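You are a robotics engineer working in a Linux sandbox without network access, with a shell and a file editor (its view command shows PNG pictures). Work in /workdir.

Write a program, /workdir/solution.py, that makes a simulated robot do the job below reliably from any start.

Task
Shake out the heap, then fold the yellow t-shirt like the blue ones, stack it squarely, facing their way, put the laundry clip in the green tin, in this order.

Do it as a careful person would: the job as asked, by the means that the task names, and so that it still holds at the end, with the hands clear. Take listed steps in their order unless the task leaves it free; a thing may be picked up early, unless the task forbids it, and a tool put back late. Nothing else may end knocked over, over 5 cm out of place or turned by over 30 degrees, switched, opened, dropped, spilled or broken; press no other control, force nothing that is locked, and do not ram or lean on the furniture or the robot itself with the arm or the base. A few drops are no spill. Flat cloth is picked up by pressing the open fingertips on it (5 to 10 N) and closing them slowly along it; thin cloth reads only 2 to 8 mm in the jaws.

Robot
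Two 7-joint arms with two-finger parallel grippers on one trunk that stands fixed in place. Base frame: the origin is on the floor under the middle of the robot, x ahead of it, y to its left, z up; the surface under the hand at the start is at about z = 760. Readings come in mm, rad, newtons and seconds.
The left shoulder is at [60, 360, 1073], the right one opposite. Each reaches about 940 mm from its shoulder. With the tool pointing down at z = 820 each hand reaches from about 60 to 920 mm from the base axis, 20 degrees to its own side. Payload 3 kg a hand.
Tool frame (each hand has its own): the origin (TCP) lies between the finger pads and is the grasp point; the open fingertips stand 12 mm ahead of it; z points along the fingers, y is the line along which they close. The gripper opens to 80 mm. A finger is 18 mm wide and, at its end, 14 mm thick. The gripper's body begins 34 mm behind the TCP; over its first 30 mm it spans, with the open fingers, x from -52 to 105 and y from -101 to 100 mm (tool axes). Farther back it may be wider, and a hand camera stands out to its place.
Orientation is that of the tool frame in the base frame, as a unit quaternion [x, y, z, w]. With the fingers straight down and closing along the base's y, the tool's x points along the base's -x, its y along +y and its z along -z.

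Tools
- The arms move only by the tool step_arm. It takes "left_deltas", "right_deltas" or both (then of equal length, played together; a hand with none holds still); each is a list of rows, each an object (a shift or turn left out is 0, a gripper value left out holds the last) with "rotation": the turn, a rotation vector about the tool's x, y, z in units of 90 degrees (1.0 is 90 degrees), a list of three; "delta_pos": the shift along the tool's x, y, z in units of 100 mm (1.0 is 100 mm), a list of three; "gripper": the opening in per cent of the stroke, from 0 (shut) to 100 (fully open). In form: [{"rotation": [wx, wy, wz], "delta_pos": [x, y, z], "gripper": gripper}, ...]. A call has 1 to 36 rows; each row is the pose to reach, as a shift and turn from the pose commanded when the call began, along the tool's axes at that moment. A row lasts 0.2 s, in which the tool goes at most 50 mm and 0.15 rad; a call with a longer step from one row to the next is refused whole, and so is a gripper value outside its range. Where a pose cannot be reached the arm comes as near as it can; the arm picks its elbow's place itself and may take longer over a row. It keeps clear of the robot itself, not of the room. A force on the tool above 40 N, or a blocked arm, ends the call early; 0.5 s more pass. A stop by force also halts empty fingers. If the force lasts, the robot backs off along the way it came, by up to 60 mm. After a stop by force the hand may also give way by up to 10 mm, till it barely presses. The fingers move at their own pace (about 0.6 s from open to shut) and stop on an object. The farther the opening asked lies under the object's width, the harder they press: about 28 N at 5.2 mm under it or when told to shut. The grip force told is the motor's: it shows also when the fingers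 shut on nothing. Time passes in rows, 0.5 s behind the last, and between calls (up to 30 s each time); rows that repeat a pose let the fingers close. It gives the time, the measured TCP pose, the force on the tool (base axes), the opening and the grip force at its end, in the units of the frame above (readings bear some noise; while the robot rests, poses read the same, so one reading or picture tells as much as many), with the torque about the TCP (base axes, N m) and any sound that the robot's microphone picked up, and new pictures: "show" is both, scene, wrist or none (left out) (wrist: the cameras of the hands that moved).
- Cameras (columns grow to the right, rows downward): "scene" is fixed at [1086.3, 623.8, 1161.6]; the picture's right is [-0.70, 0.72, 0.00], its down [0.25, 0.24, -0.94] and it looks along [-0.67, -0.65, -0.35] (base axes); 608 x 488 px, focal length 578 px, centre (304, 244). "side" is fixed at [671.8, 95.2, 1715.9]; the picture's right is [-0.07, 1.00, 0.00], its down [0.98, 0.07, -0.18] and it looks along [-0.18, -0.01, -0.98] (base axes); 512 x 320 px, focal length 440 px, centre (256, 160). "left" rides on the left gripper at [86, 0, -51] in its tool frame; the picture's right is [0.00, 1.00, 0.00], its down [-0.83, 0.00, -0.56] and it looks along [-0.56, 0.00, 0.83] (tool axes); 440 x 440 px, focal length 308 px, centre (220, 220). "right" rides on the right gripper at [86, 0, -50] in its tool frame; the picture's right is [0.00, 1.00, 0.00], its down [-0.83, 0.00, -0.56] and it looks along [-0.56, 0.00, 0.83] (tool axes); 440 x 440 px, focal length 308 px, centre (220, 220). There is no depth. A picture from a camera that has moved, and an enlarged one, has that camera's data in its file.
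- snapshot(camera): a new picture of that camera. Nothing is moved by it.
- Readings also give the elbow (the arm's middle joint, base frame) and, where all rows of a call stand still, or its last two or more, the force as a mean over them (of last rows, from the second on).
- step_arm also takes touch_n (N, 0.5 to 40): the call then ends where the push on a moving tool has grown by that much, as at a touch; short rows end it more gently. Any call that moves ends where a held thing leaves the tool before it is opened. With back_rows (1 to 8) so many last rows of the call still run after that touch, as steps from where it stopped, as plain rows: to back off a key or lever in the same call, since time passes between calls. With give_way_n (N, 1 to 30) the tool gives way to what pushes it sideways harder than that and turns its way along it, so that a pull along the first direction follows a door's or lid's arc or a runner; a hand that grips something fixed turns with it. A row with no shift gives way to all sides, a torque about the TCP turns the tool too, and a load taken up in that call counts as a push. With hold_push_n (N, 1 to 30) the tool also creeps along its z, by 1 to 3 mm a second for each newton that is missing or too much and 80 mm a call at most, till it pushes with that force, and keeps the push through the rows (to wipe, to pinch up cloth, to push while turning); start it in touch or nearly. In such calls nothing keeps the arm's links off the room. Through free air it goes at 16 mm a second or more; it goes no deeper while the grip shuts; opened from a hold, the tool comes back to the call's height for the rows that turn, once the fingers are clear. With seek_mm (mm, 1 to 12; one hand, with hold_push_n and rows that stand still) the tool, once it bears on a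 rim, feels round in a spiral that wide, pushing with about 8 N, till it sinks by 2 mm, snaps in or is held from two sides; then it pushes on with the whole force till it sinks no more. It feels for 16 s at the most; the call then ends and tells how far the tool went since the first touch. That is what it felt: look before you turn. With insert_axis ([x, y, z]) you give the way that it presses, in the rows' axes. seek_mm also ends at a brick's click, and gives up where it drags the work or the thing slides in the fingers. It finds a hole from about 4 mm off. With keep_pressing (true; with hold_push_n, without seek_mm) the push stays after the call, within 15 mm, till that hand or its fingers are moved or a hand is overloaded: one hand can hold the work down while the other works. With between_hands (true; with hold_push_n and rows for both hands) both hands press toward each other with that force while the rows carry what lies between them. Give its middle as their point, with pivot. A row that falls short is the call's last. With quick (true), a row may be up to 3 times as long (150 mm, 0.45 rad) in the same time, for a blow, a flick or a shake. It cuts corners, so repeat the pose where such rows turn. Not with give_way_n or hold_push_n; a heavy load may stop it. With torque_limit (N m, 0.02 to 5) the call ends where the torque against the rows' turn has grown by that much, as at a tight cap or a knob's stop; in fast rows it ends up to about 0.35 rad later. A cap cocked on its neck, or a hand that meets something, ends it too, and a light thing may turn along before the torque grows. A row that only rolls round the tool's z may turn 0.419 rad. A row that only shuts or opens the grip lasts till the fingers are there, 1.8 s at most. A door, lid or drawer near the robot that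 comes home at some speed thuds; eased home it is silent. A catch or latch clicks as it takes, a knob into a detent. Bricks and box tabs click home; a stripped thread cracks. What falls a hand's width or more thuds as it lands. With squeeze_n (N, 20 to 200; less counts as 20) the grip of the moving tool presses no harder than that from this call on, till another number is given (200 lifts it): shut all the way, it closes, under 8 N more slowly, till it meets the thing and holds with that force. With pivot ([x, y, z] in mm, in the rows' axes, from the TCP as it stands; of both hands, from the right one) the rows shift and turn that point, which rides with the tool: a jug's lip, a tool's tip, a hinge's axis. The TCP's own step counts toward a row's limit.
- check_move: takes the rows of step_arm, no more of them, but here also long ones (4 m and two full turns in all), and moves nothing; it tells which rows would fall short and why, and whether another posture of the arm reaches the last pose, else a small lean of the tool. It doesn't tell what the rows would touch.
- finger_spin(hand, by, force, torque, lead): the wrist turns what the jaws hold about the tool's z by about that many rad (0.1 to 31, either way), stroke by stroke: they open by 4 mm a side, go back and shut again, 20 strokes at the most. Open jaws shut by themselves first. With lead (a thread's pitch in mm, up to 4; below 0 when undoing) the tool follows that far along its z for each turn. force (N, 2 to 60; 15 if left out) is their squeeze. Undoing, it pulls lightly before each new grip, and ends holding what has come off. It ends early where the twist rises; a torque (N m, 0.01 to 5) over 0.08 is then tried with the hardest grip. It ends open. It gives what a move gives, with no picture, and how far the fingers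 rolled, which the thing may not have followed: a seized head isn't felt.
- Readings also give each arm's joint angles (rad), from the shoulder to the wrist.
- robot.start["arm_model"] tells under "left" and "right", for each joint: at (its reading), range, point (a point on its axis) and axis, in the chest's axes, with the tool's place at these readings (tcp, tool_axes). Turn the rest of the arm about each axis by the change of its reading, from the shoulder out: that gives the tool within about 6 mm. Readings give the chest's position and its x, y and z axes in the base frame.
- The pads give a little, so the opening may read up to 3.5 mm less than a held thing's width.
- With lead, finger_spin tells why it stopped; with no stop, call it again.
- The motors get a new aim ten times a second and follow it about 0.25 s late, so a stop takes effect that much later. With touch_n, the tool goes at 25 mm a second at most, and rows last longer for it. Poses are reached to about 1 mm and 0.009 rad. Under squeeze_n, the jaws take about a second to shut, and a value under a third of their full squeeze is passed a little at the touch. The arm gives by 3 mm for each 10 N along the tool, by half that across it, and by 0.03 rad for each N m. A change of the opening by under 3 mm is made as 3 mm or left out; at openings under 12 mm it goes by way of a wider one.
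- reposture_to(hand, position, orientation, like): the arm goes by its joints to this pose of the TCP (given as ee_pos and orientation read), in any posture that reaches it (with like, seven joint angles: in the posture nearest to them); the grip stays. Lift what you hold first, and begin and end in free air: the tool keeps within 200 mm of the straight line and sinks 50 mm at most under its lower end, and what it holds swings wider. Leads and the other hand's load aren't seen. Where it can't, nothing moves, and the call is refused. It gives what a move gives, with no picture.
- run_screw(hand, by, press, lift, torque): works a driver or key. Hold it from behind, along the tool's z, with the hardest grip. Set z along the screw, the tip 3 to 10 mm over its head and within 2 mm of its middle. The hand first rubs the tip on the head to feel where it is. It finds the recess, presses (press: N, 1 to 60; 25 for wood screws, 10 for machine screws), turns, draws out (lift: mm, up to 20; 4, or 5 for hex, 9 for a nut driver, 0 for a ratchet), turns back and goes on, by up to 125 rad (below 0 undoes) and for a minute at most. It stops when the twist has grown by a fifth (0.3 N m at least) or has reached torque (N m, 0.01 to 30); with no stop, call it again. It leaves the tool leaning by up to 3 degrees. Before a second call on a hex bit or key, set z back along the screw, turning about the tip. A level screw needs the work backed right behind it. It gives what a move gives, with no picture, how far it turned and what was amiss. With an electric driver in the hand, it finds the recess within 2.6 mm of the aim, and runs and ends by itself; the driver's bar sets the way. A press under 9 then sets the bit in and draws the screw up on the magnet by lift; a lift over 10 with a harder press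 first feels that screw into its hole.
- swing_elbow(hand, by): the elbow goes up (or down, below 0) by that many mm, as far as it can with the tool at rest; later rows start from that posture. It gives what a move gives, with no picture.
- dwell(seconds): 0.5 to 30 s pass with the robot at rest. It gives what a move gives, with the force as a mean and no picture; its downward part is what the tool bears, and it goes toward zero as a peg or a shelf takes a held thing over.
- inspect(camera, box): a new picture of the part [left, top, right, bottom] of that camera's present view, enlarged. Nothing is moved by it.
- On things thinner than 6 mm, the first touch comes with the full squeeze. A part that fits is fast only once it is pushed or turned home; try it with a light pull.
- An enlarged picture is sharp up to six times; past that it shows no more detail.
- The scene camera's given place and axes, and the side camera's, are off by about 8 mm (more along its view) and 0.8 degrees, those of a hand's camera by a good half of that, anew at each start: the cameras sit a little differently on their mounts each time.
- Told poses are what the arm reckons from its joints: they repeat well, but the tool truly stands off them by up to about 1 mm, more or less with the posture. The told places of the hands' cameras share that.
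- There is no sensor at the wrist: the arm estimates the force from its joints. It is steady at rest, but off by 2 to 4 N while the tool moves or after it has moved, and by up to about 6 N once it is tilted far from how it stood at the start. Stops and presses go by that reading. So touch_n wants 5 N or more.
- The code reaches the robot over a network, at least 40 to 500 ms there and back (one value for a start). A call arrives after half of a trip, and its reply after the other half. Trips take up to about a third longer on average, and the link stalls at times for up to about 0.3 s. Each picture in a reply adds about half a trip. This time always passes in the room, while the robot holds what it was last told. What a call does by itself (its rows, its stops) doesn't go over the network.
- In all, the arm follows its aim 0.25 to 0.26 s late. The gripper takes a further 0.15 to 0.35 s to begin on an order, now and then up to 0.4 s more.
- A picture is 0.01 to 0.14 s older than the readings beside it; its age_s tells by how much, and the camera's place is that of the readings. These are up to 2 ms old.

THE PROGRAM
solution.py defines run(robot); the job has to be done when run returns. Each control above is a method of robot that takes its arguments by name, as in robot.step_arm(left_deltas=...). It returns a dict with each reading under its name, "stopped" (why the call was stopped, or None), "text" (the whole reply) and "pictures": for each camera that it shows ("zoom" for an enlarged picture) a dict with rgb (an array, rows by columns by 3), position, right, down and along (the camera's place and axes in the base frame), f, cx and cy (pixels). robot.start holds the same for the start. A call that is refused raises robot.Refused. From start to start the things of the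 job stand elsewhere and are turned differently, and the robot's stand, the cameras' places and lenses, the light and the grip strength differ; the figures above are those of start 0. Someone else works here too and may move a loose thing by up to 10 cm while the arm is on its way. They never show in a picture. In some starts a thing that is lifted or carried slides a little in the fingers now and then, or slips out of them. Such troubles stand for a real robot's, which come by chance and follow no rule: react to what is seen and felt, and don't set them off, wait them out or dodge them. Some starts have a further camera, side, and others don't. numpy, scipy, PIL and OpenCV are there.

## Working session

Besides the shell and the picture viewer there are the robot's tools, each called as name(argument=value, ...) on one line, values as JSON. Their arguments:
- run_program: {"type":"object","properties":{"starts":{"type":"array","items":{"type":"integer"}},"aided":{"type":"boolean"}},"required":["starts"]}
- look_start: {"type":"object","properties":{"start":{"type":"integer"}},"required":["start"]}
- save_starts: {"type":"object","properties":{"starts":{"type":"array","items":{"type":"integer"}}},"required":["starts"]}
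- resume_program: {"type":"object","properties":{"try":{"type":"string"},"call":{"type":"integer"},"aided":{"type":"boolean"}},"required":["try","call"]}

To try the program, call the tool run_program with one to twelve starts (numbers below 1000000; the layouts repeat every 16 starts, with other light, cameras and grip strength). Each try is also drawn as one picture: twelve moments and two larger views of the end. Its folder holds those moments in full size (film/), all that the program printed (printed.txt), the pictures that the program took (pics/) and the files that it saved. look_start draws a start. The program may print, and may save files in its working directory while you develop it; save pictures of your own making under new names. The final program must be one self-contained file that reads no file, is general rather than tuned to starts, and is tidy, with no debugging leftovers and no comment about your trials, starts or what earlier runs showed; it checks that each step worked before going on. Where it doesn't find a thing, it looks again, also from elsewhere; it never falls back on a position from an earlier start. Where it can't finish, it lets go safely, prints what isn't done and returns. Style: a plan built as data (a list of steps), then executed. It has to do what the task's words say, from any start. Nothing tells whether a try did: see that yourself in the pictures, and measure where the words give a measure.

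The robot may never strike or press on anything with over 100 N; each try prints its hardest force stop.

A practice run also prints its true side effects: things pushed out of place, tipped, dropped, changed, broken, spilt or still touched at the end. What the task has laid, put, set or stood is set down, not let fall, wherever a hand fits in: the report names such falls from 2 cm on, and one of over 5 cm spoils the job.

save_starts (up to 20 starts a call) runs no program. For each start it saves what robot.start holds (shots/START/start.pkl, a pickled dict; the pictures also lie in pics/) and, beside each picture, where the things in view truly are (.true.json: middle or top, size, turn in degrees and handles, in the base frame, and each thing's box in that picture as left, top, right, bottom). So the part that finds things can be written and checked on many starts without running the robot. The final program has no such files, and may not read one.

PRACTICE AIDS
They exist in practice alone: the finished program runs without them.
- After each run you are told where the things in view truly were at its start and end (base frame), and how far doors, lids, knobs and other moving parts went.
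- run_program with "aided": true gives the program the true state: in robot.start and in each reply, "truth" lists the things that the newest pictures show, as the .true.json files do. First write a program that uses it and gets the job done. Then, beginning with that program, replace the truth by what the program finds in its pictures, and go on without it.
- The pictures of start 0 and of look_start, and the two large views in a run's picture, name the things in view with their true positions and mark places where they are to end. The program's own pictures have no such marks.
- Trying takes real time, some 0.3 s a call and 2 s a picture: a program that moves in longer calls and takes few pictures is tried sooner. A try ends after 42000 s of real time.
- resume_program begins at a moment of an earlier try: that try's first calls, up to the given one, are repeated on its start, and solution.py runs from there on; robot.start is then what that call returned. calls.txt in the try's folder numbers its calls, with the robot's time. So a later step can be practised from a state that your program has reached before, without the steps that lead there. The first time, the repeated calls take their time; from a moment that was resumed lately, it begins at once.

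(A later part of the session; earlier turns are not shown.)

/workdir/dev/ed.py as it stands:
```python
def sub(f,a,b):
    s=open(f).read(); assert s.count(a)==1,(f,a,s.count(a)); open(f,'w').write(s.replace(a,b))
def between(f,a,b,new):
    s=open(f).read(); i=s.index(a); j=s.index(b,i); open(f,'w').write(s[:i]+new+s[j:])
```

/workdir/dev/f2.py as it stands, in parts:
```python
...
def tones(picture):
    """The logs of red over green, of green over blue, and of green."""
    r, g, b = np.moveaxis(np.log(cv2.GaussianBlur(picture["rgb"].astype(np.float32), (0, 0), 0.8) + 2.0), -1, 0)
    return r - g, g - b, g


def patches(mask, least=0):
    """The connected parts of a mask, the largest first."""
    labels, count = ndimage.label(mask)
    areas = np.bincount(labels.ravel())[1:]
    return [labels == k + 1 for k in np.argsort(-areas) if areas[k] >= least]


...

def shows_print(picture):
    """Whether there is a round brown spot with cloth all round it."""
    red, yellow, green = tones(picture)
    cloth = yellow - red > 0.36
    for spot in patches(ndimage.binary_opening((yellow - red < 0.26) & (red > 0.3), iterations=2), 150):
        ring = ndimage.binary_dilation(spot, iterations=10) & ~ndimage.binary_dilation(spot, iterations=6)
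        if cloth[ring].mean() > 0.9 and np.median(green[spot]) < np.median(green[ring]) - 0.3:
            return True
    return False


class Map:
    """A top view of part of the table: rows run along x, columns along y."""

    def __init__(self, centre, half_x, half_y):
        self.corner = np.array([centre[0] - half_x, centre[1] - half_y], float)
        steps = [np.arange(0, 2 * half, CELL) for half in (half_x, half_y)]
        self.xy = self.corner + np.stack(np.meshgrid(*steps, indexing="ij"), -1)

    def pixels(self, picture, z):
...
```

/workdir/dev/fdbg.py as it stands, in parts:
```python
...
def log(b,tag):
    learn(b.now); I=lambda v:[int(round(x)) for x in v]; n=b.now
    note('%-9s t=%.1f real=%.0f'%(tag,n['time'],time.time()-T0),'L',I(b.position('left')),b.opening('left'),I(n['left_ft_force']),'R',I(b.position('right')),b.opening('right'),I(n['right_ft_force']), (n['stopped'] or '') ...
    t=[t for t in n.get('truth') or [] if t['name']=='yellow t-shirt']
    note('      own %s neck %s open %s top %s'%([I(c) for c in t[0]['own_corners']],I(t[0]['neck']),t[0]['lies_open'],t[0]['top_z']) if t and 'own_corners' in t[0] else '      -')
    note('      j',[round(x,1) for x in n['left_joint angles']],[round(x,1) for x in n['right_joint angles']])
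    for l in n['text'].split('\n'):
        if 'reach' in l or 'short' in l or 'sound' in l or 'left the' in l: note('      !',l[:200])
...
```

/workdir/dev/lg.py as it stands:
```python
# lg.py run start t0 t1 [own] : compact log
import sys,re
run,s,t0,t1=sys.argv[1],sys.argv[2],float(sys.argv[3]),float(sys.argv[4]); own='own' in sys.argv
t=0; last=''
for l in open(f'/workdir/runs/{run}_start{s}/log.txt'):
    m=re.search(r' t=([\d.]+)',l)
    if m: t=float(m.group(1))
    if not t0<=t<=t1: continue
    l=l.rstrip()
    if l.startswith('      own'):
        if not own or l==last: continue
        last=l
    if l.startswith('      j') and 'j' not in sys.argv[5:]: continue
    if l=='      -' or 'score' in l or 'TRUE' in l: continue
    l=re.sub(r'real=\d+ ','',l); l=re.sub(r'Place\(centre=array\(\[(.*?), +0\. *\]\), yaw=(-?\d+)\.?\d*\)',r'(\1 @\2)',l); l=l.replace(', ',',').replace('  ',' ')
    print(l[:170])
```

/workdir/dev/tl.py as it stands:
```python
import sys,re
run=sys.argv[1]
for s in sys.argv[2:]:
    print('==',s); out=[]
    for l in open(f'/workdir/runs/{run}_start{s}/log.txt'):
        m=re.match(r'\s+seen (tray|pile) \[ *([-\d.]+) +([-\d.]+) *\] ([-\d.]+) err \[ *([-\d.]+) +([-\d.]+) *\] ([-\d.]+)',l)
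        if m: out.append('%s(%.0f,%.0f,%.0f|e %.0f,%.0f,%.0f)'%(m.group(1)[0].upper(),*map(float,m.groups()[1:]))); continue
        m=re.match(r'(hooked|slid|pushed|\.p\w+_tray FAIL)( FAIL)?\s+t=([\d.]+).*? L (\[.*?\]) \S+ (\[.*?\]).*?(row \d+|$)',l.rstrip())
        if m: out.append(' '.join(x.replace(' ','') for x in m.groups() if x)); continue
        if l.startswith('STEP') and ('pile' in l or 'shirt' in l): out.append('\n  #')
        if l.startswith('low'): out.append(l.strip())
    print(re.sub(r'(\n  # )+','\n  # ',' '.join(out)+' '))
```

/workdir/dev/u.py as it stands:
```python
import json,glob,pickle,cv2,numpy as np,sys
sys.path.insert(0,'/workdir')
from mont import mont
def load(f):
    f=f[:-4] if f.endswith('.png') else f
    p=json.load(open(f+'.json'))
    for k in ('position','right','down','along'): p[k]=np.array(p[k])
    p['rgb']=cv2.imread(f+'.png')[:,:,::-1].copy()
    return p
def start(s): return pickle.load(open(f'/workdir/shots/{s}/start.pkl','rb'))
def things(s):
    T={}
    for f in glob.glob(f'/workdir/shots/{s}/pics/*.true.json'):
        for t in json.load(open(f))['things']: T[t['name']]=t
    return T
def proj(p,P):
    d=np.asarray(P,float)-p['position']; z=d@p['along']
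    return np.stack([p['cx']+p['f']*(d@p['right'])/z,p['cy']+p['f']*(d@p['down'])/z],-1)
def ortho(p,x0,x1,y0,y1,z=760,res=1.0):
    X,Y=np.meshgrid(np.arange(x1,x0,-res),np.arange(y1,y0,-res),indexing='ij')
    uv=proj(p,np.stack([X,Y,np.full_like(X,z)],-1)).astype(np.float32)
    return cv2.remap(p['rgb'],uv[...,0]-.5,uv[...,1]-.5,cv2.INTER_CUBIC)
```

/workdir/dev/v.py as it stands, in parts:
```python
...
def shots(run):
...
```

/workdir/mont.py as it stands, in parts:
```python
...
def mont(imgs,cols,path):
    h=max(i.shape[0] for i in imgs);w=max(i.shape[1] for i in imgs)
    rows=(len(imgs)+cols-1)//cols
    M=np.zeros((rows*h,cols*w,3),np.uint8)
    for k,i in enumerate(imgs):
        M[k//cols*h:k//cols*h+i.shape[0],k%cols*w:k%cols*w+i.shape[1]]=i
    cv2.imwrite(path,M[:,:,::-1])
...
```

View /workdir/pics/a.png

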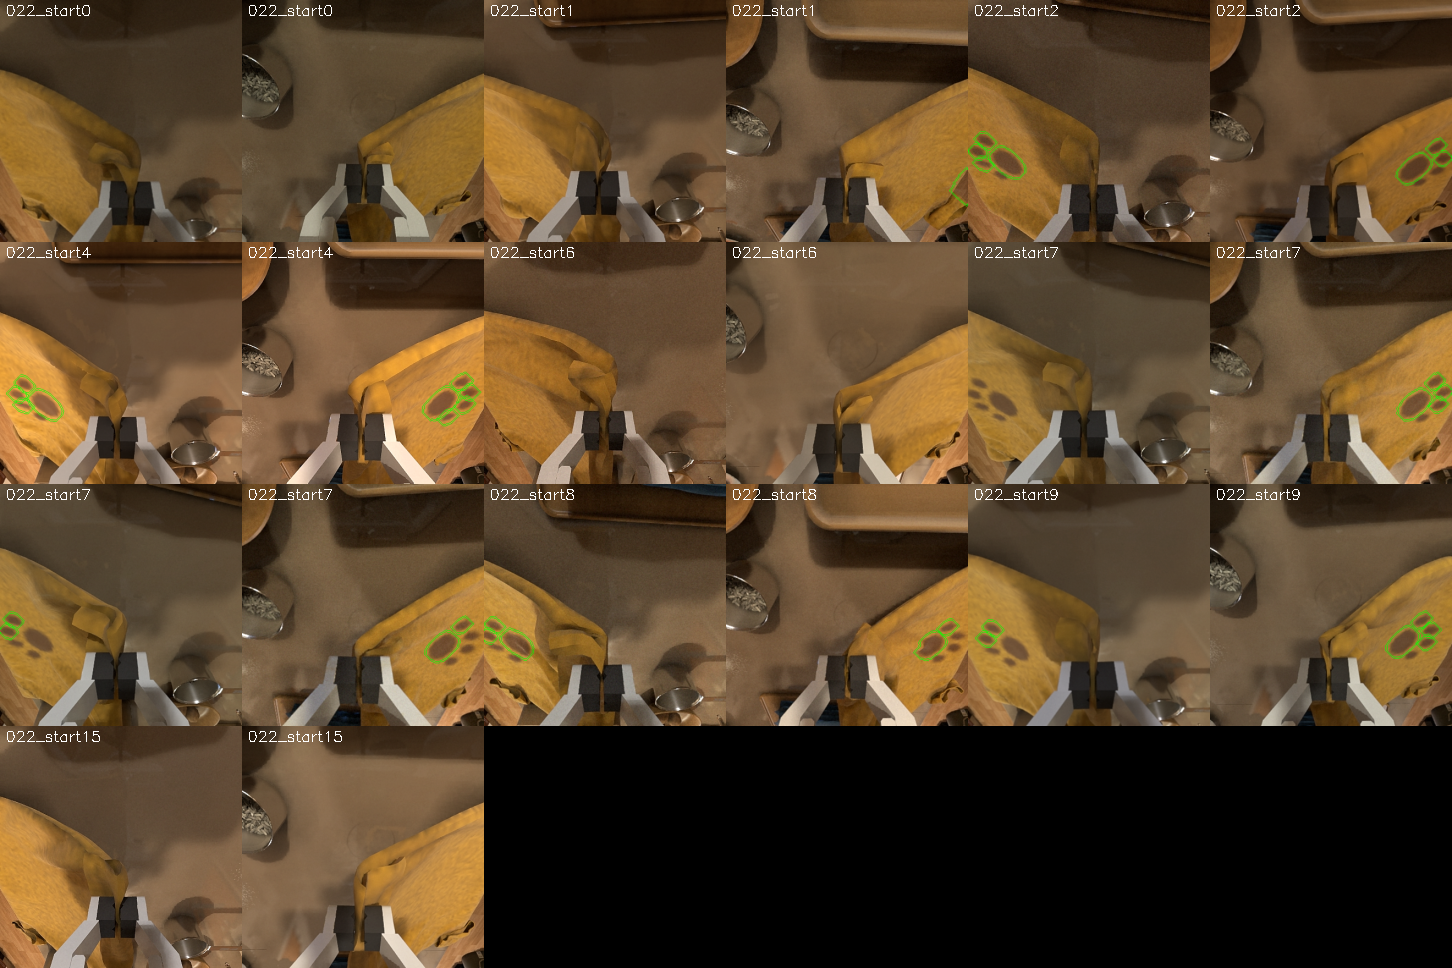

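```bash
cd /workdir/dev; python3 - <<'E'
from ed import *
between('f2.py','def shows_print','class Map','''def print_spots(picture):
    """How many brown spots there are with cloth all round them."""
    red, yellow, green = tones(picture)
    cloth = yellow - red > 0.32
    count = 0
    for spot in patches(ndimage.binary_opening((yellow - red < 0.24) & (red > 0.3), iterations=2), 60):
        ring = ndimage.binary_dilation(spot, iterations=10) & ~ndimage.binary_dilation(spot, iterations=5)
        inside = not (spot[[0, -1]].any() or spot[:, [0, -1]].any())
        count += inside and cloth[ring].mean() > 0.8 and np.median(green[spot]) < np.median(green[ring]) - 0.3
    return count


''')
E
cat > t14.py <<'E'
from v import *
src=open('f1.py').read()+open('f2.py').read()
def note(*a): pass
exec(src)
for run in sys.argv[1].split(','):
  out=[]
  for r in sorted(glob.glob(f'/workdir/runs/{run}_start*'),key=lambda r:int(r.split('start')[1])):
    for d,g in shots(r):
        if d['tag']!='trail' or abs(d['L'][2]-920)>6 or 'left' not in g or 'right' not in g: continue
        out.append((r.split('start')[1],[int(print_spots(load(g[c]))) for c in('left','right')]))
  print(run,out)
E
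python3 t14.py 015,016,017,022; python3 lg.py 022 7 240 330 | cut -c1-150; grep "tray score" ../runs/022_start*/log.txt | awk '{print $1,$3}' | sed 's/.*start//; s/\/log.txt:tray//' | awk '{a[$1]=a[$1]" "$2} END{for(k in a) print k,a[k]}'
```

```text
015 [('3', [5, 0]), ('4', [5, 0]), ('8', [2, 4]), ('9', [0, 5]), ('12', [0, 0]), ('15', [0, 0])]
016 []
017 [('0', [0, 0]), ('1', [0, 0]), ('2', [4, 3]), ('3', [5, 4]), ('4', [5, 5]), ('5', [0, 0]), ('8', [0, 1]), ('9', [3, 4]), ('10', [0, 0]), ('11', [5, 5]), ('12', [0, 0]), ('15', [0, 0])]
022 [('0', [0, 0]), ('1', [0, 0]), ('2', [5, 5]), ('4', [5, 5]), ('6', [0, 0]), ('7', [1, 5]), ('7', [4, 5]), ('8', [4, 5]), ('9', [4, 5]), ('15', [0, 0])]
turned  t=243.2 L [765,222,1166] 6.3 [-1,-1,-1] R [607,190,1166] 5.9 [3,-2,1]
apex   t=245.9 L [741,348,996] 6.3 [-1,0,-1] R [580,317,997] 5.9 [4,-2,1]
laid   t=249.8 L [771,206,834] 6.3 [0,1,1] R [611,175,833] 5.3 [3,-1,3]
released t=252.7 L [776,173,936] 30.4 [2,1,-3] R [617,142,937] 30.4 [1,-2,2]
.part   t=255.2 L [775,342,996] 30.4 [2,1,-1] R [618,-29,995] 30.4 [3,-2,1]
overlook t=258.3 L [689,215,1056] 79.9 [0,1,0] R [560,-186,1100] 79.9 [3,1,1]
stack [-123.6 -97.3] [102.  98.8] 39620.0
STEP slide the pile back
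.look   t=262.1 L [500,239,968] 79.9 [2,1,-2] R [560,-185,1100] 79.9 [2,-1,2]
.look   t=264.2 L [495,258,1120] 79.9 [0,2,-2] R [560,-186,1101] 79.9 [2,1,1]
.look   t=266.4 L [503,241,969] 79.9 [1,0,0] R [560,-185,1100] 79.9 [1,1,1]
.look   t=268.7 L [498,258,1120] 79.9 [1,0,-3] R [560,-185,1100] 79.9 [2,0,1]
.look   t=270.9 L [504,240,969] 79.9 [0,1,-3] R [560,-186,1100] 79.9 [2,1,0]
TROUBLE the tray is not in view
.recover t=272.5 L [503,240,969] 79.9 [1,0,-2] R [560,-185,1100] 79.9 [2,1,0]
STEP slide the pile back
.look   t=273.8 L [503,240,969] 79.9 [1,0,-2] R [561,-185,1101] 79.9 [1,0,0]
.look   t=276.7 L [498,257,1120] 79.9 [1,2,-3] R [559,-185,1100] 79.9 [1,0,0]
.look   t=278.8 L [503,240,969] 79.9 [2,0,-1] R [560,-186,1100] 79.9 [1,0,1]
.look   t=280.9 L [497,258,1120] 79.9 [-1,1,-2] R [560,-185,1100] 79.9 [1,2,1]
.look   t=283.1 L [504,241,969] 79.9 [0,-1,-1] R [561,-186,1100] 79.9 [1,0,0]
TROUBLE the tray is not in view
.recover t=284.9 L [502,241,969] 79.9 [0,0,-2] R [560,-184,1100] 79.9 [1,0,-1]
STEP slide the pile back
.look   t=286.3 L [502,241,969] 79.9 [0,0,-2] R [560,-185,1100] 79.9 [2,0,-1]
.look   t=288.4 L [498,259,1120] 79.9 [0,-1,-3] R [559,-185,1100] 79.9 [1,-1,0]
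.look   t=290.6 L [503,241,968] 79.9 [1,2,-2] R [560,-186,1100] 79.9 [2,0,0]
.look   t=292.7 L [498,258,1120] 79.9 [1,1,-2] R [559,-184,1100] 79.9 [2,-1,0]
.look   t=295.0 L [503,240,969] 79.9 [-1,1,-1] R [560,-186,1100] 79.9 [2,0,1]
TROUBLE the tray is not in view
.recover t=296.6 L [502,239,969] 79.9 [-1,0,-2] R [560,-185,1100] 79.9 [1,0,1]
STEP put the tin back
.look   t=299.1 L [633,682,990] 79.9 [-1,0,-2] R [560,-186,1100] 79.9 [1,1,0]
  seen tin [635.8 577.1] -85.8 err [ 0.8 -0.9] 0.2
tin    t=302.7 L [644,481,850] 21.8 [1,0,-2] R [560,-185,1100] 79.9 [0,0,2]
.look   t=304.4 L [640,619,990] 79.9 [0,2,-2] R [560,-185,1100] 79.9 [2,1,0]
  seen tin [639.1 517.4] -85.2 err [ 0.1 -1.6] 0.8
STEP put the clip in the tin
.look   t=306.0 L [639,622,990] 79.9 [0,2,-3] R [560,-185,1100] 79.9 [2,1,0]
  seen tin [638.7 518.1] -86.2 err [-0.3 -0.9] -0.2
.look   t=308.6 L [537,707,975] 79.9 [1,0,-2] R [559,-185,1100] 79.9 [3,1,0]
  seen clip [629. 706.2] 0.0 err [ 3. -0.8] -2.0
over clip t=311.0 L [629,707,870] 50.2 [0,-1,-2] R [560,-185,1100] 79.9 [1,-1,0]
.carry_clip t=312.4 L [632,705,796] 50.2 [0,0,-3] R [560,-185,1101] 79.9 [1,0,-1]
.carry_clip t=314.0 L [631,706,777] 50.2 [1,1,-1] R [560,-185,1101] 79.9 [1,-1,0]
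clip   t=315.4 L [632,705,777] 16.8 [0,2,-3] R [560,-185,1101] 79.9 [1,0,-1]
.carry_clip t=318.5 L [639,519,822] 16.8 [0,2,-4] R [560,-185,1101] 79.9 [1,0,-1]
.carry_clip t=320.8 L [638,517,783] 16.8 [0,0,-1] R [560,-185,1101] 79.9 [1,0,-1]
.carry_clip t=323.3 L [640,518,870] 29.7 [0,-1,-3] R [560,-185,1101] 79.9 [1,1,0]
.look   t=325.4 L [638,622,990] 79.5 [2,0,-3] R [560,-186,1100] 79.9 [1,1,-1]
  seen tin [638.8 517.9] -85.4 err [-0.2 -1.1] 0.6
0  0.56 0.55 0.56 0.56 0.56 0.49 0.53 0.51
1  0.52 0.57
2  0.46 0.44
3  0.55 0.53
4  0.53 0.54 0.34 0.29 0.45 0.4 0.42 0.37 0.44
5  0.57 0.58
6  0.44 0.43 0.36 0.39 0.41 0.38 0.33 0.32 0.28 0.26 0.29 0.27
7  0.56 0.58 0.43 0.21 0.42 0.2 0.42 0.21 0.21 0.41 0.21 0.41 0.21 0.22 0.41 0.21 0.42 0.21
8  0.55 0.61 0.55 0.28 0.3
9  0.57 0.57 0.58 0.58 0.54 0.34 0.32 0.3 0.3 0.32
11  0.49 0.51
15  0.46 0.48 0.41 0.41 0.34 0.26 0.26 0.25 0.42 0.24 0.39 0.25 0.26 0.23 0.42 0.27
```

```bash
cd /workdir/dev; python3 tl.py 022 4 6 7 8 9 15 | cut -c1-900; for s in 4 6 7 8 9 15; do grep -A3 -m1 '^stack' ../runs/022_start$s/log.txt | cut -c1-420; done; cat > t15.py <<'E'
from v import *
ims=[]
for r in sorted(glob.glob(f'/workdir/runs/{sys.argv[1]}_start*'),key=lambda r:int(r.split('start')[1])):
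    S=shots(r); k=[i for i,(d,g) in enumerate(S) if d['tag']=='overlook']
    if len(k)<2: continue
    for i in (k[-1],k[-1]+1):
        d,g=S[i]; im=np.clip(load(g['left'])['rgb']*1.2,0,255).astype(np.uint8)
        if i==k[-1]: im=cv2.resize(im[70:370,70:370],(440,440),interpolation=cv2.INTER_CUBIC)
        im=cv2.resize(im,(380,380)); cv2.putText(im,r.split('start')[1],(5,20),0,.7,(255,255,255),2); ims.append(im)
mont(ims,4,'/workdir/pics/a.png')
E
python3 t15.py 022
```

```text
== 4
T(824,433,0|e -5,-3,0) 
  # T(830,433,0|e 1,-3,0) hooked 136.7 [708,385,780] [0,1,0] slid 140.3 [585,242,781] [2,4,2] T(698,325,10|e 0,2,-0) 
  # P(707,325,10|e -3,-4,-1) 
  # T(698,319,10|e 0,-4,-0) pushed 193.2 [703,343,784] [-2,1,-1] T(813,331,-1|e 0,-2,-1) hooked 203.7 [692,381,780] [-1,0,1] slid 206.5 [621,480,781] [3,-4,1] T(738,409,-6|e -0,-2,-2) pushed 215.7 [704,393,784] [-1,1,0] T(814,402,-4|e 2,-4,-2) hooked 224.4 [695,458,781] [0,1,1] slid 226.0 [670,480,782] [4,-2,2] T(793,413,-2|e 0,-3,-0) pushed 235.2 [704,399,784] [-2,1,-1] T(814,411,-3|e 2,-4,-1) 
== 6
T(838,154,-10|e -8,-10,-1) 
  # T(848,156,-10|e 2,-8,-1) hooked 44.0 [736,225,781] [1,0,-2] slid 46.7 [625,317,781] [5,-5,0] T(747,246,-2|e 4,-7,-0) hooked 55.7 [627,299,781] [2,0,-1] slid 56.9 [598,317,782] [5,-2,1] T(725,258,0|e 4,-7,-1) pushed 63.9 [645,216,785] [-1,1,-2] T(755,257,0|e 5,-9,-1) 
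  # T(755,257,0|e 5,-9,-1) hooked 152.2 [633,229,780] [0,1,-3] slid 153.7 [586,198,782] [4,3,1] T(709,244,5|e 5,-9,-1) 
  # P(723,248,7|e -2,-8,0) 
  # T(709,244,5|e 5,-9,-1) pushed 204.5 [724,278,785] [-1,1,-2] T(832,249,-7|e 6,3,-0) hooked 213.5 [705,216,780] [2,1,-3] slid 215.7 [638,129,781] [5,5,0] T(764,178,-2|e 4,-7,-0) pushed 223.4 [723,210,784] [0,1,-1] T(832,179,-8|e 6,1,-1) hooked 231.2 [705,149,781] [2,0,-2] slid 232.2 [687,127,782] [4,3,1] T(822,176,-7|e 5,4,-0) 
== 7
T(844,377,-10|e -13,-2,0) 
  # T(860,379,-11|e 3,0,-0) hooked 207.7 [731,356,781] [1,0,-2] slid 211.9 [574,175,781] [3,3,0] T(689,258,10|e 2,-0,0) 
  # P(701,260,11|e -1,-5,0) 
  # 
== 8
T(838,272,-3|e -5,-3,-0) 
  # T(846,274,-3|e 3,-2,-0) hooked 258.7 [722,244,780] [1,0,0] slid 262.0 [577,182,782] [3,1,5] T(696,243,7|e 2,-3,1) 
  # P(707,246,7|e -3,-5,0) 
  # T(694,255,7|e 0,9,1) pushed 318.9 [720,280,784] [-1,0,1] T(828,268,0|e 2,13,0) 
== 9
T(826,218,-3|e -7,2,1) 
  # T(834,214,-3|e 1,-2,1) hooked 50.8 [715,269,780] [0,0,-3] slid 53.4 [616,316,782] [3,-4,0] T(746,262,4|e 1,-3,0) 
  # T(746,262,4|e 1,-3,0) hooked 152.0 [627,221,781] [1,-3,-1] slid 153.9 [578,190,782] [3,-1,0] T(696,248,9|e 2,-2,1) 
  # P(705,247,11|e -2,-7,1) 
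  # T(696,252,10|e 2,2,2) pushed 205.3 [708,286,784] [0,-2,-2] T(816,272,0|e 2,11,1) hooked 215.3 [693,224,781] [1,-1,-1] slid 217.3 [654,176,780] [4,0,0] T(782,254,-1|e 2,18,1) hooked 227.9 [659,207,781] [1,0,0] slid 229.6 [632,177,781] [3,-1,1] T(763,242,-2|e 3,16,2) pushed 238.2 [708,252,785] [-3,-1,0] T(814,233,0|e 1,7,1) 
== 15
T(884,162,8|e -4,-6,0) 
  # T(892,164,8|e 4,-4,0) hooked 47.2 [764,194,780] [0,-1,0] slid 50.8 [624,317,782] [1,-1,0] T(758,262,4|e 4,-3,0) 
  # T(758,260,4|e 4,-5,0) hooked 150.3 [636,244,780] [0,1,0] slid 152.1 [582,223,782] [3,0,-1] T(708,254,9|e 4,-5,-0) 
  # P(719,255,12|e -1,-6,-0) 
  # T(708,260,8|e 4,1,-1) pushed 209.2 [764,268,784] [-2,0,0] T(874,285,9|e 4,4,1) hooked 220.3 [761,219,781] [0,0,0] slid 223.4 [673,98,781] [3,2,1] T(790,182,10|e 6,2,-0) pushed 240.5 [764,183,783] [-1,1,0] T(875,191,7|e 5,-0,-2) hooked 249.3 [759,127,781] [0,1,0] slid 251.1 [740,97,781] [1,0,1] T(860,178,8|e 5,1,0) 
stack [-125.7  -96. ] [96.3 79.7] 35296.0
   TRUE {'name': 'yellow t-shirt', 'centre': [684.0, 317.0, 819.0], 'corners': [[778.0, 415.0, 817.0], [555.0, 381.0, 797.0], [611.0, 231.0, 836.0], [808.0, 244.0, 810.0]], 'top_z': 848.0, 'own_corners': [[732.0, 325.0, 807.0], [772.0, 294.0, 810.0], [733.0, 328.0, 814.0], [673.0, 299.0, 810.0]], 'lies_open': 0.28, 'neck': [797.0, 349.0, 807.0]}
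   TRUE {'name': 'folded blue t-shirt', 'centre': [710.0, 329.0, 795.0], 'size': [189.0, 229.0, 21.0], 'yaw': -79.0, 'tilt': 0, 'foot_top_z': [785.0, 806.0]}
   TRUE {'name': 'folded blue t-shirt', 'centre': [718.0, 330.0, 774.0], 'size': [189.0, 229.0, 21.0], 'yaw': -82.0, 'tilt': 0, 'foot_top_z': [762.0, 786.0]}
stack [-117.5 -102.6] [87.9 88.9] 36572.0
   TRUE {'name': 'yellow t-shirt', 'centre': [704.0, 244.0, 819.0], 'corners': [[772.0, 354.0, 808.0], [599.0, 341.0, 796.0], [617.0, 150.0, 846.0], [821.0, 160.0, 819.0]], 'top_z': 852.0, 'own_corners': [[783.0, 290.0, 807.0], [797.0, 235.0, 809.0], [732.0, 261.0, 820.0], [693.0, 239.0, 807.0]], 'lies_open': 0.3, 'neck': [814.0, 258.0, 811.0]}
   TRUE {'name': 'folded blue t-shirt', 'centre': [725.0, 256.0, 795.0], 'size': [189.0, 229.0, 21.0], 'yaw': -83.0, 'tilt': 0, 'foot_top_z': [785.0, 806.0]}
   TRUE {'name': 'folded blue t-shirt', 'centre': [727.0, 254.0, 774.0], 'size': [189.0, 229.0, 21.0], 'yaw': -85.0, 'tilt': 0, 'foot_top_z': [762.0, 786.0]}
stack [-123.6  -97.3] [102.   98.8] 39620.0
   TRUE {'name': 'yellow t-shirt', 'centre': [680.0, 261.0, 820.0], 'corners': [[745.0, 377.0, 803.0], [557.0, 348.0, 798.0], [611.0, 164.0, 834.0], [815.0, 199.0, 828.0]], 'top_z': 852.0, 'own_corners': [[723.0, 292.0, 807.0], [783.0, 238.0, 808.0], [711.0, 278.0, 807.0], [677.0, 239.0, 807.0]], 'lies_open': 0.3, 'neck': [797.0, 282.0, 807.0]}
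   TRUE {'name': 'folded blue t-shirt', 'centre': [702.0, 265.0, 795.0], 'size': [189.0, 229.0, 21.0], 'yaw': -79.0, 'tilt': 0, 'foot_top_z': [785.0, 806.0]}
   TRUE {'name': 'folded blue t-shirt', 'centre': [710.0, 265.0, 774.0], 'size': [189.0, 229.0, 21.0], 'yaw': -82.0, 'tilt': 0, 'foot_top_z': [762.0, 786.0]}
stack [-123.8 -100.8] [96.8 98.9] 40240.0
   TRUE {'name': 'yellow t-shirt', 'centre': [688.0, 248.0, 819.0], 'corners': [[774.0, 352.0, 810.0], [572.0, 335.0, 812.0], [610.0, 163.0, 846.0], [811.0, 170.0, 811.0]], 'top_z': 850.0, 'own_corners': [[762.0, 276.0, 807.0], [781.0, 207.0, 807.0], [717.0, 257.0, 806.0], [677.0, 235.0, 807.0]], 'lies_open': 0.29, 'neck': [797.0, 256.0, 809.0]}
   TRUE {'name': 'folded blue t-shirt', 'centre': [710.0, 251.0, 795.0], 'size': [189.0, 229.0, 21.0], 'yaw': -83.0, 'tilt': 0, 'foot_top_z': [785.0, 806.0]}
   TRUE {'name': 'folded blue t-shirt', 'centre': [715.0, 249.0, 774.0], 'size': [189.0, 229.0, 21.0], 'yaw': -85.0, 'tilt': 0, 'foot_top_z': [762.0, 786.0]}
stack [-125.5 -101.6] [103.2  98.5] 41724.0
   TRUE {'name': 'yellow t-shirt', 'centre': [691.0, 251.0, 819.0], 'corners': [[783.0, 343.0, 819.0], [564.0, 323.0, 829.0], [611.0, 144.0, 834.0], [817.0, 189.0, 835.0]], 'top_z': 847.0, 'own_corners': [[754.0, 276.0, 807.0], [780.0, 219.0, 807.0], [710.0, 264.0, 809.0], [692.0, 239.0, 807.0]], 'lies_open': 0.3, 'neck': [807.0, 271.0, 807.0]}
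   TRUE {'name': 'folded blue t-shirt', 'centre': [707.0, 254.0, 795.0], 'size': [189.0, 229.0, 21.0], 'yaw': -80.0, 'tilt': 0, 'foot_top_z': [785.0, 806.0]}
   TRUE {'name': 'folded blue t-shirt', 'centre': [714.0, 254.0, 774.0], 'size': [189.0, 229.0, 21.0], 'yaw': -83.0, 'tilt': 0, 'foot_top_z': [762.0, 786.0]}
stack [-107.9  -93.8] [104.5 103.2] 37904.0
   TRUE {'name': 'yellow t-shirt', 'centre': [705.0, 260.0, 818.0], 'corners': [[793.0, 376.0, 813.0], [584.0, 344.0, 817.0], [631.0, 157.0, 844.0], [830.0, 195.0, 834.0]], 'top_z': 848.0, 'own_corners': [[769.0, 286.0, 807.0], [796.0, 243.0, 807.0], [737.0, 274.0, 819.0], [718.0, 229.0, 807.0]], 'lies_open': 0.31, 'neck': [825.0, 283.0, 807.0]}
   TRUE {'name': 'folded blue t-shirt', 'centre': [720.0, 261.0, 795.0], 'size': [189.0, 229.0, 21.0], 'yaw': -78.0, 'tilt': 0, 'foot_top_z': [785.0, 806.0]}
   TRUE {'name': 'folded blue t-shirt', 'centre': [724.0, 261.0, 774.0], 'size': [189.0, 229.0, 21.0], 'yaw': -81.0, 'tilt': 0, 'foot_top_z': [762.0, 786.0]}
```

View /workdir/pics/a.png

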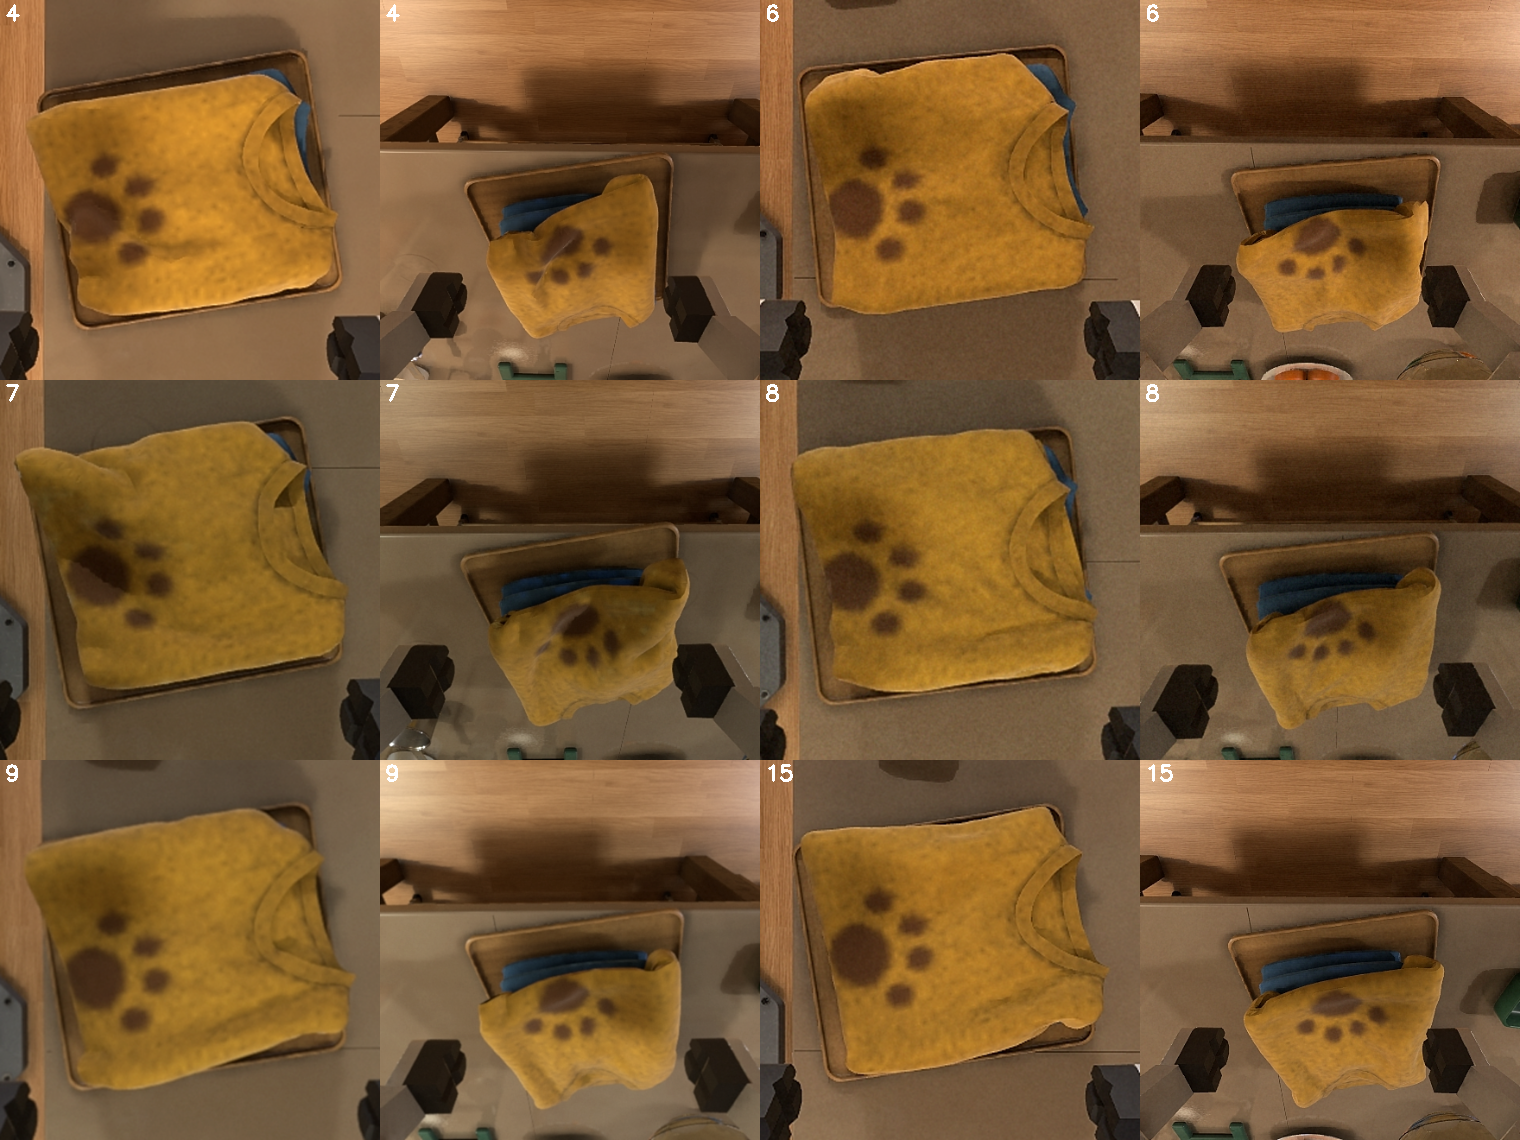

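```bash
cd /workdir/dev; cat > pk.py <<'E'
# packet in the pile frame, from TRUE lines
import sys,glob,ast,re,numpy as np
for r in sorted(glob.glob(f'/workdir/runs/{sys.argv[1]}_start*'),key=lambda r:int(r.split('start')[1])):
    L=open(r+'/log.txt').read().split('\n'); var=[l for l in L if l.startswith('var')]
    T=[ast.literal_eval(l.strip()[5:]) for l in L if l.startswith('   TRUE')]
    for k in range(0,len(T),4):
        y,b=T[k],T[k+1]
        if not y or 'corners' not in y or y['centre'][2]<805: continue
        a=np.radians(b['yaw']+90); R=np.array([[np.cos(a),-np.sin(a)],[np.sin(a),np.cos(a)]])
        loc=lambda p:(np.array(p)[...,:2]-b['centre'][:2])@R
        C=loc(y['corners']); z=[int(c[2]) for c in y['corners']]
        print(r.split('start')[1],var[0][4:],'corners',' '.join('(%d,%d,%d)'%(*c,h) for c,h in zip(C,z)),'mid',loc(y['centre']).round(),'neck',loc(y['neck']).round(),'top',y['top_z'],'own',' '.join('(%d,%d)'%tuple(c) for c in loc(y['own_corners'])))
E
python3 pk.py 022; python3 v.py 022 turned:1,apex,laid,released scene 4 1.6 6,9,15
```

```text
4 55 0 corners (83,71,817) (-142,80,797) (-115,-77,836) (79,-102,810) mid [-28.  -7.] neck [89.  3.] top 848.0 own (20,-8) (54,-46) (22,-5) (-42,-22)
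4 55 0 corners (-136,81,805) (-115,-82,834) (80,-101,810) (81,71,817) mid [-28.  -7.] neck [89.  4.] top 846.0 own (21,-8) (54,-46) (22,-5) (-42,-22)
6 78 0 corners (58,91,808) (-114,99,796) (-120,-92,846) (83,-106,819) mid [-22.  -9.] neck [89. -9.] top 852.0 own (61,26) (68,-29) (7,4) (-33,-12)
6 78 0 corners (-115,99,796) (-119,-93,843) (83,-105,819) (57,92,808) mid [-23.  -9.] neck [88. -8.] top 850.0 own (60,27) (68,-28) (7,4) (-33,-12)
7 78 0 corners (63,101,803) (-126,109,798) (-108,-81,834) (98,-86,828) mid [-22.   0.] neck [96. -1.] top 852.0 own (25,22) (74,-41) (11,11) (-29,-20)
8 78 0 corners (75,92,810) (-126,100,812) (-109,-75,846) (90,-92,811) mid [-22.  -0.] neck [87. -6.] top 850.0 own (54,18) (65,-52) (7,5) (-34,-11)
8 78 0 corners (76,91,810) (-124,101,811) (-110,-75,846) (90,-92,811) mid [-22.   0.] neck [87. -7.] top 850.0 own (55,18) (65,-52) (8,5) (-34,-11)
9 78 5 corners (90,74,819) (-128,92,829) (-113,-91,834) (97,-83,835) mid [-16.  -0.] neck [101.  -1.] top 847.0 own (50,13) (65,-47) (4,9) (-17,-12)
9 78 5 corners (90,75,820) (-124,96,826) (-113,-93,833) (90,-91,831) mid [-17.  -1.] neck [101.  -1.] top 846.0 own (50,13) (66,-47) (4,9) (-18,-11)
15 78 5 corners (95,97,813) (-115,109,817) (-108,-83,844) (93,-87,834) mid [-15.   2.] neck [107.  -0.] top 848.0 own (53,14) (70,-33) (19,9) (-8,-30)
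15 78 5 corners (94,97,813) (-117,108,817) (-107,-83,845) (93,-87,834) mid [-15.   2.] neck [106.   1.] top 848.0 own (51,15) (69,-32) (19,9) (-9,-30)
12
```

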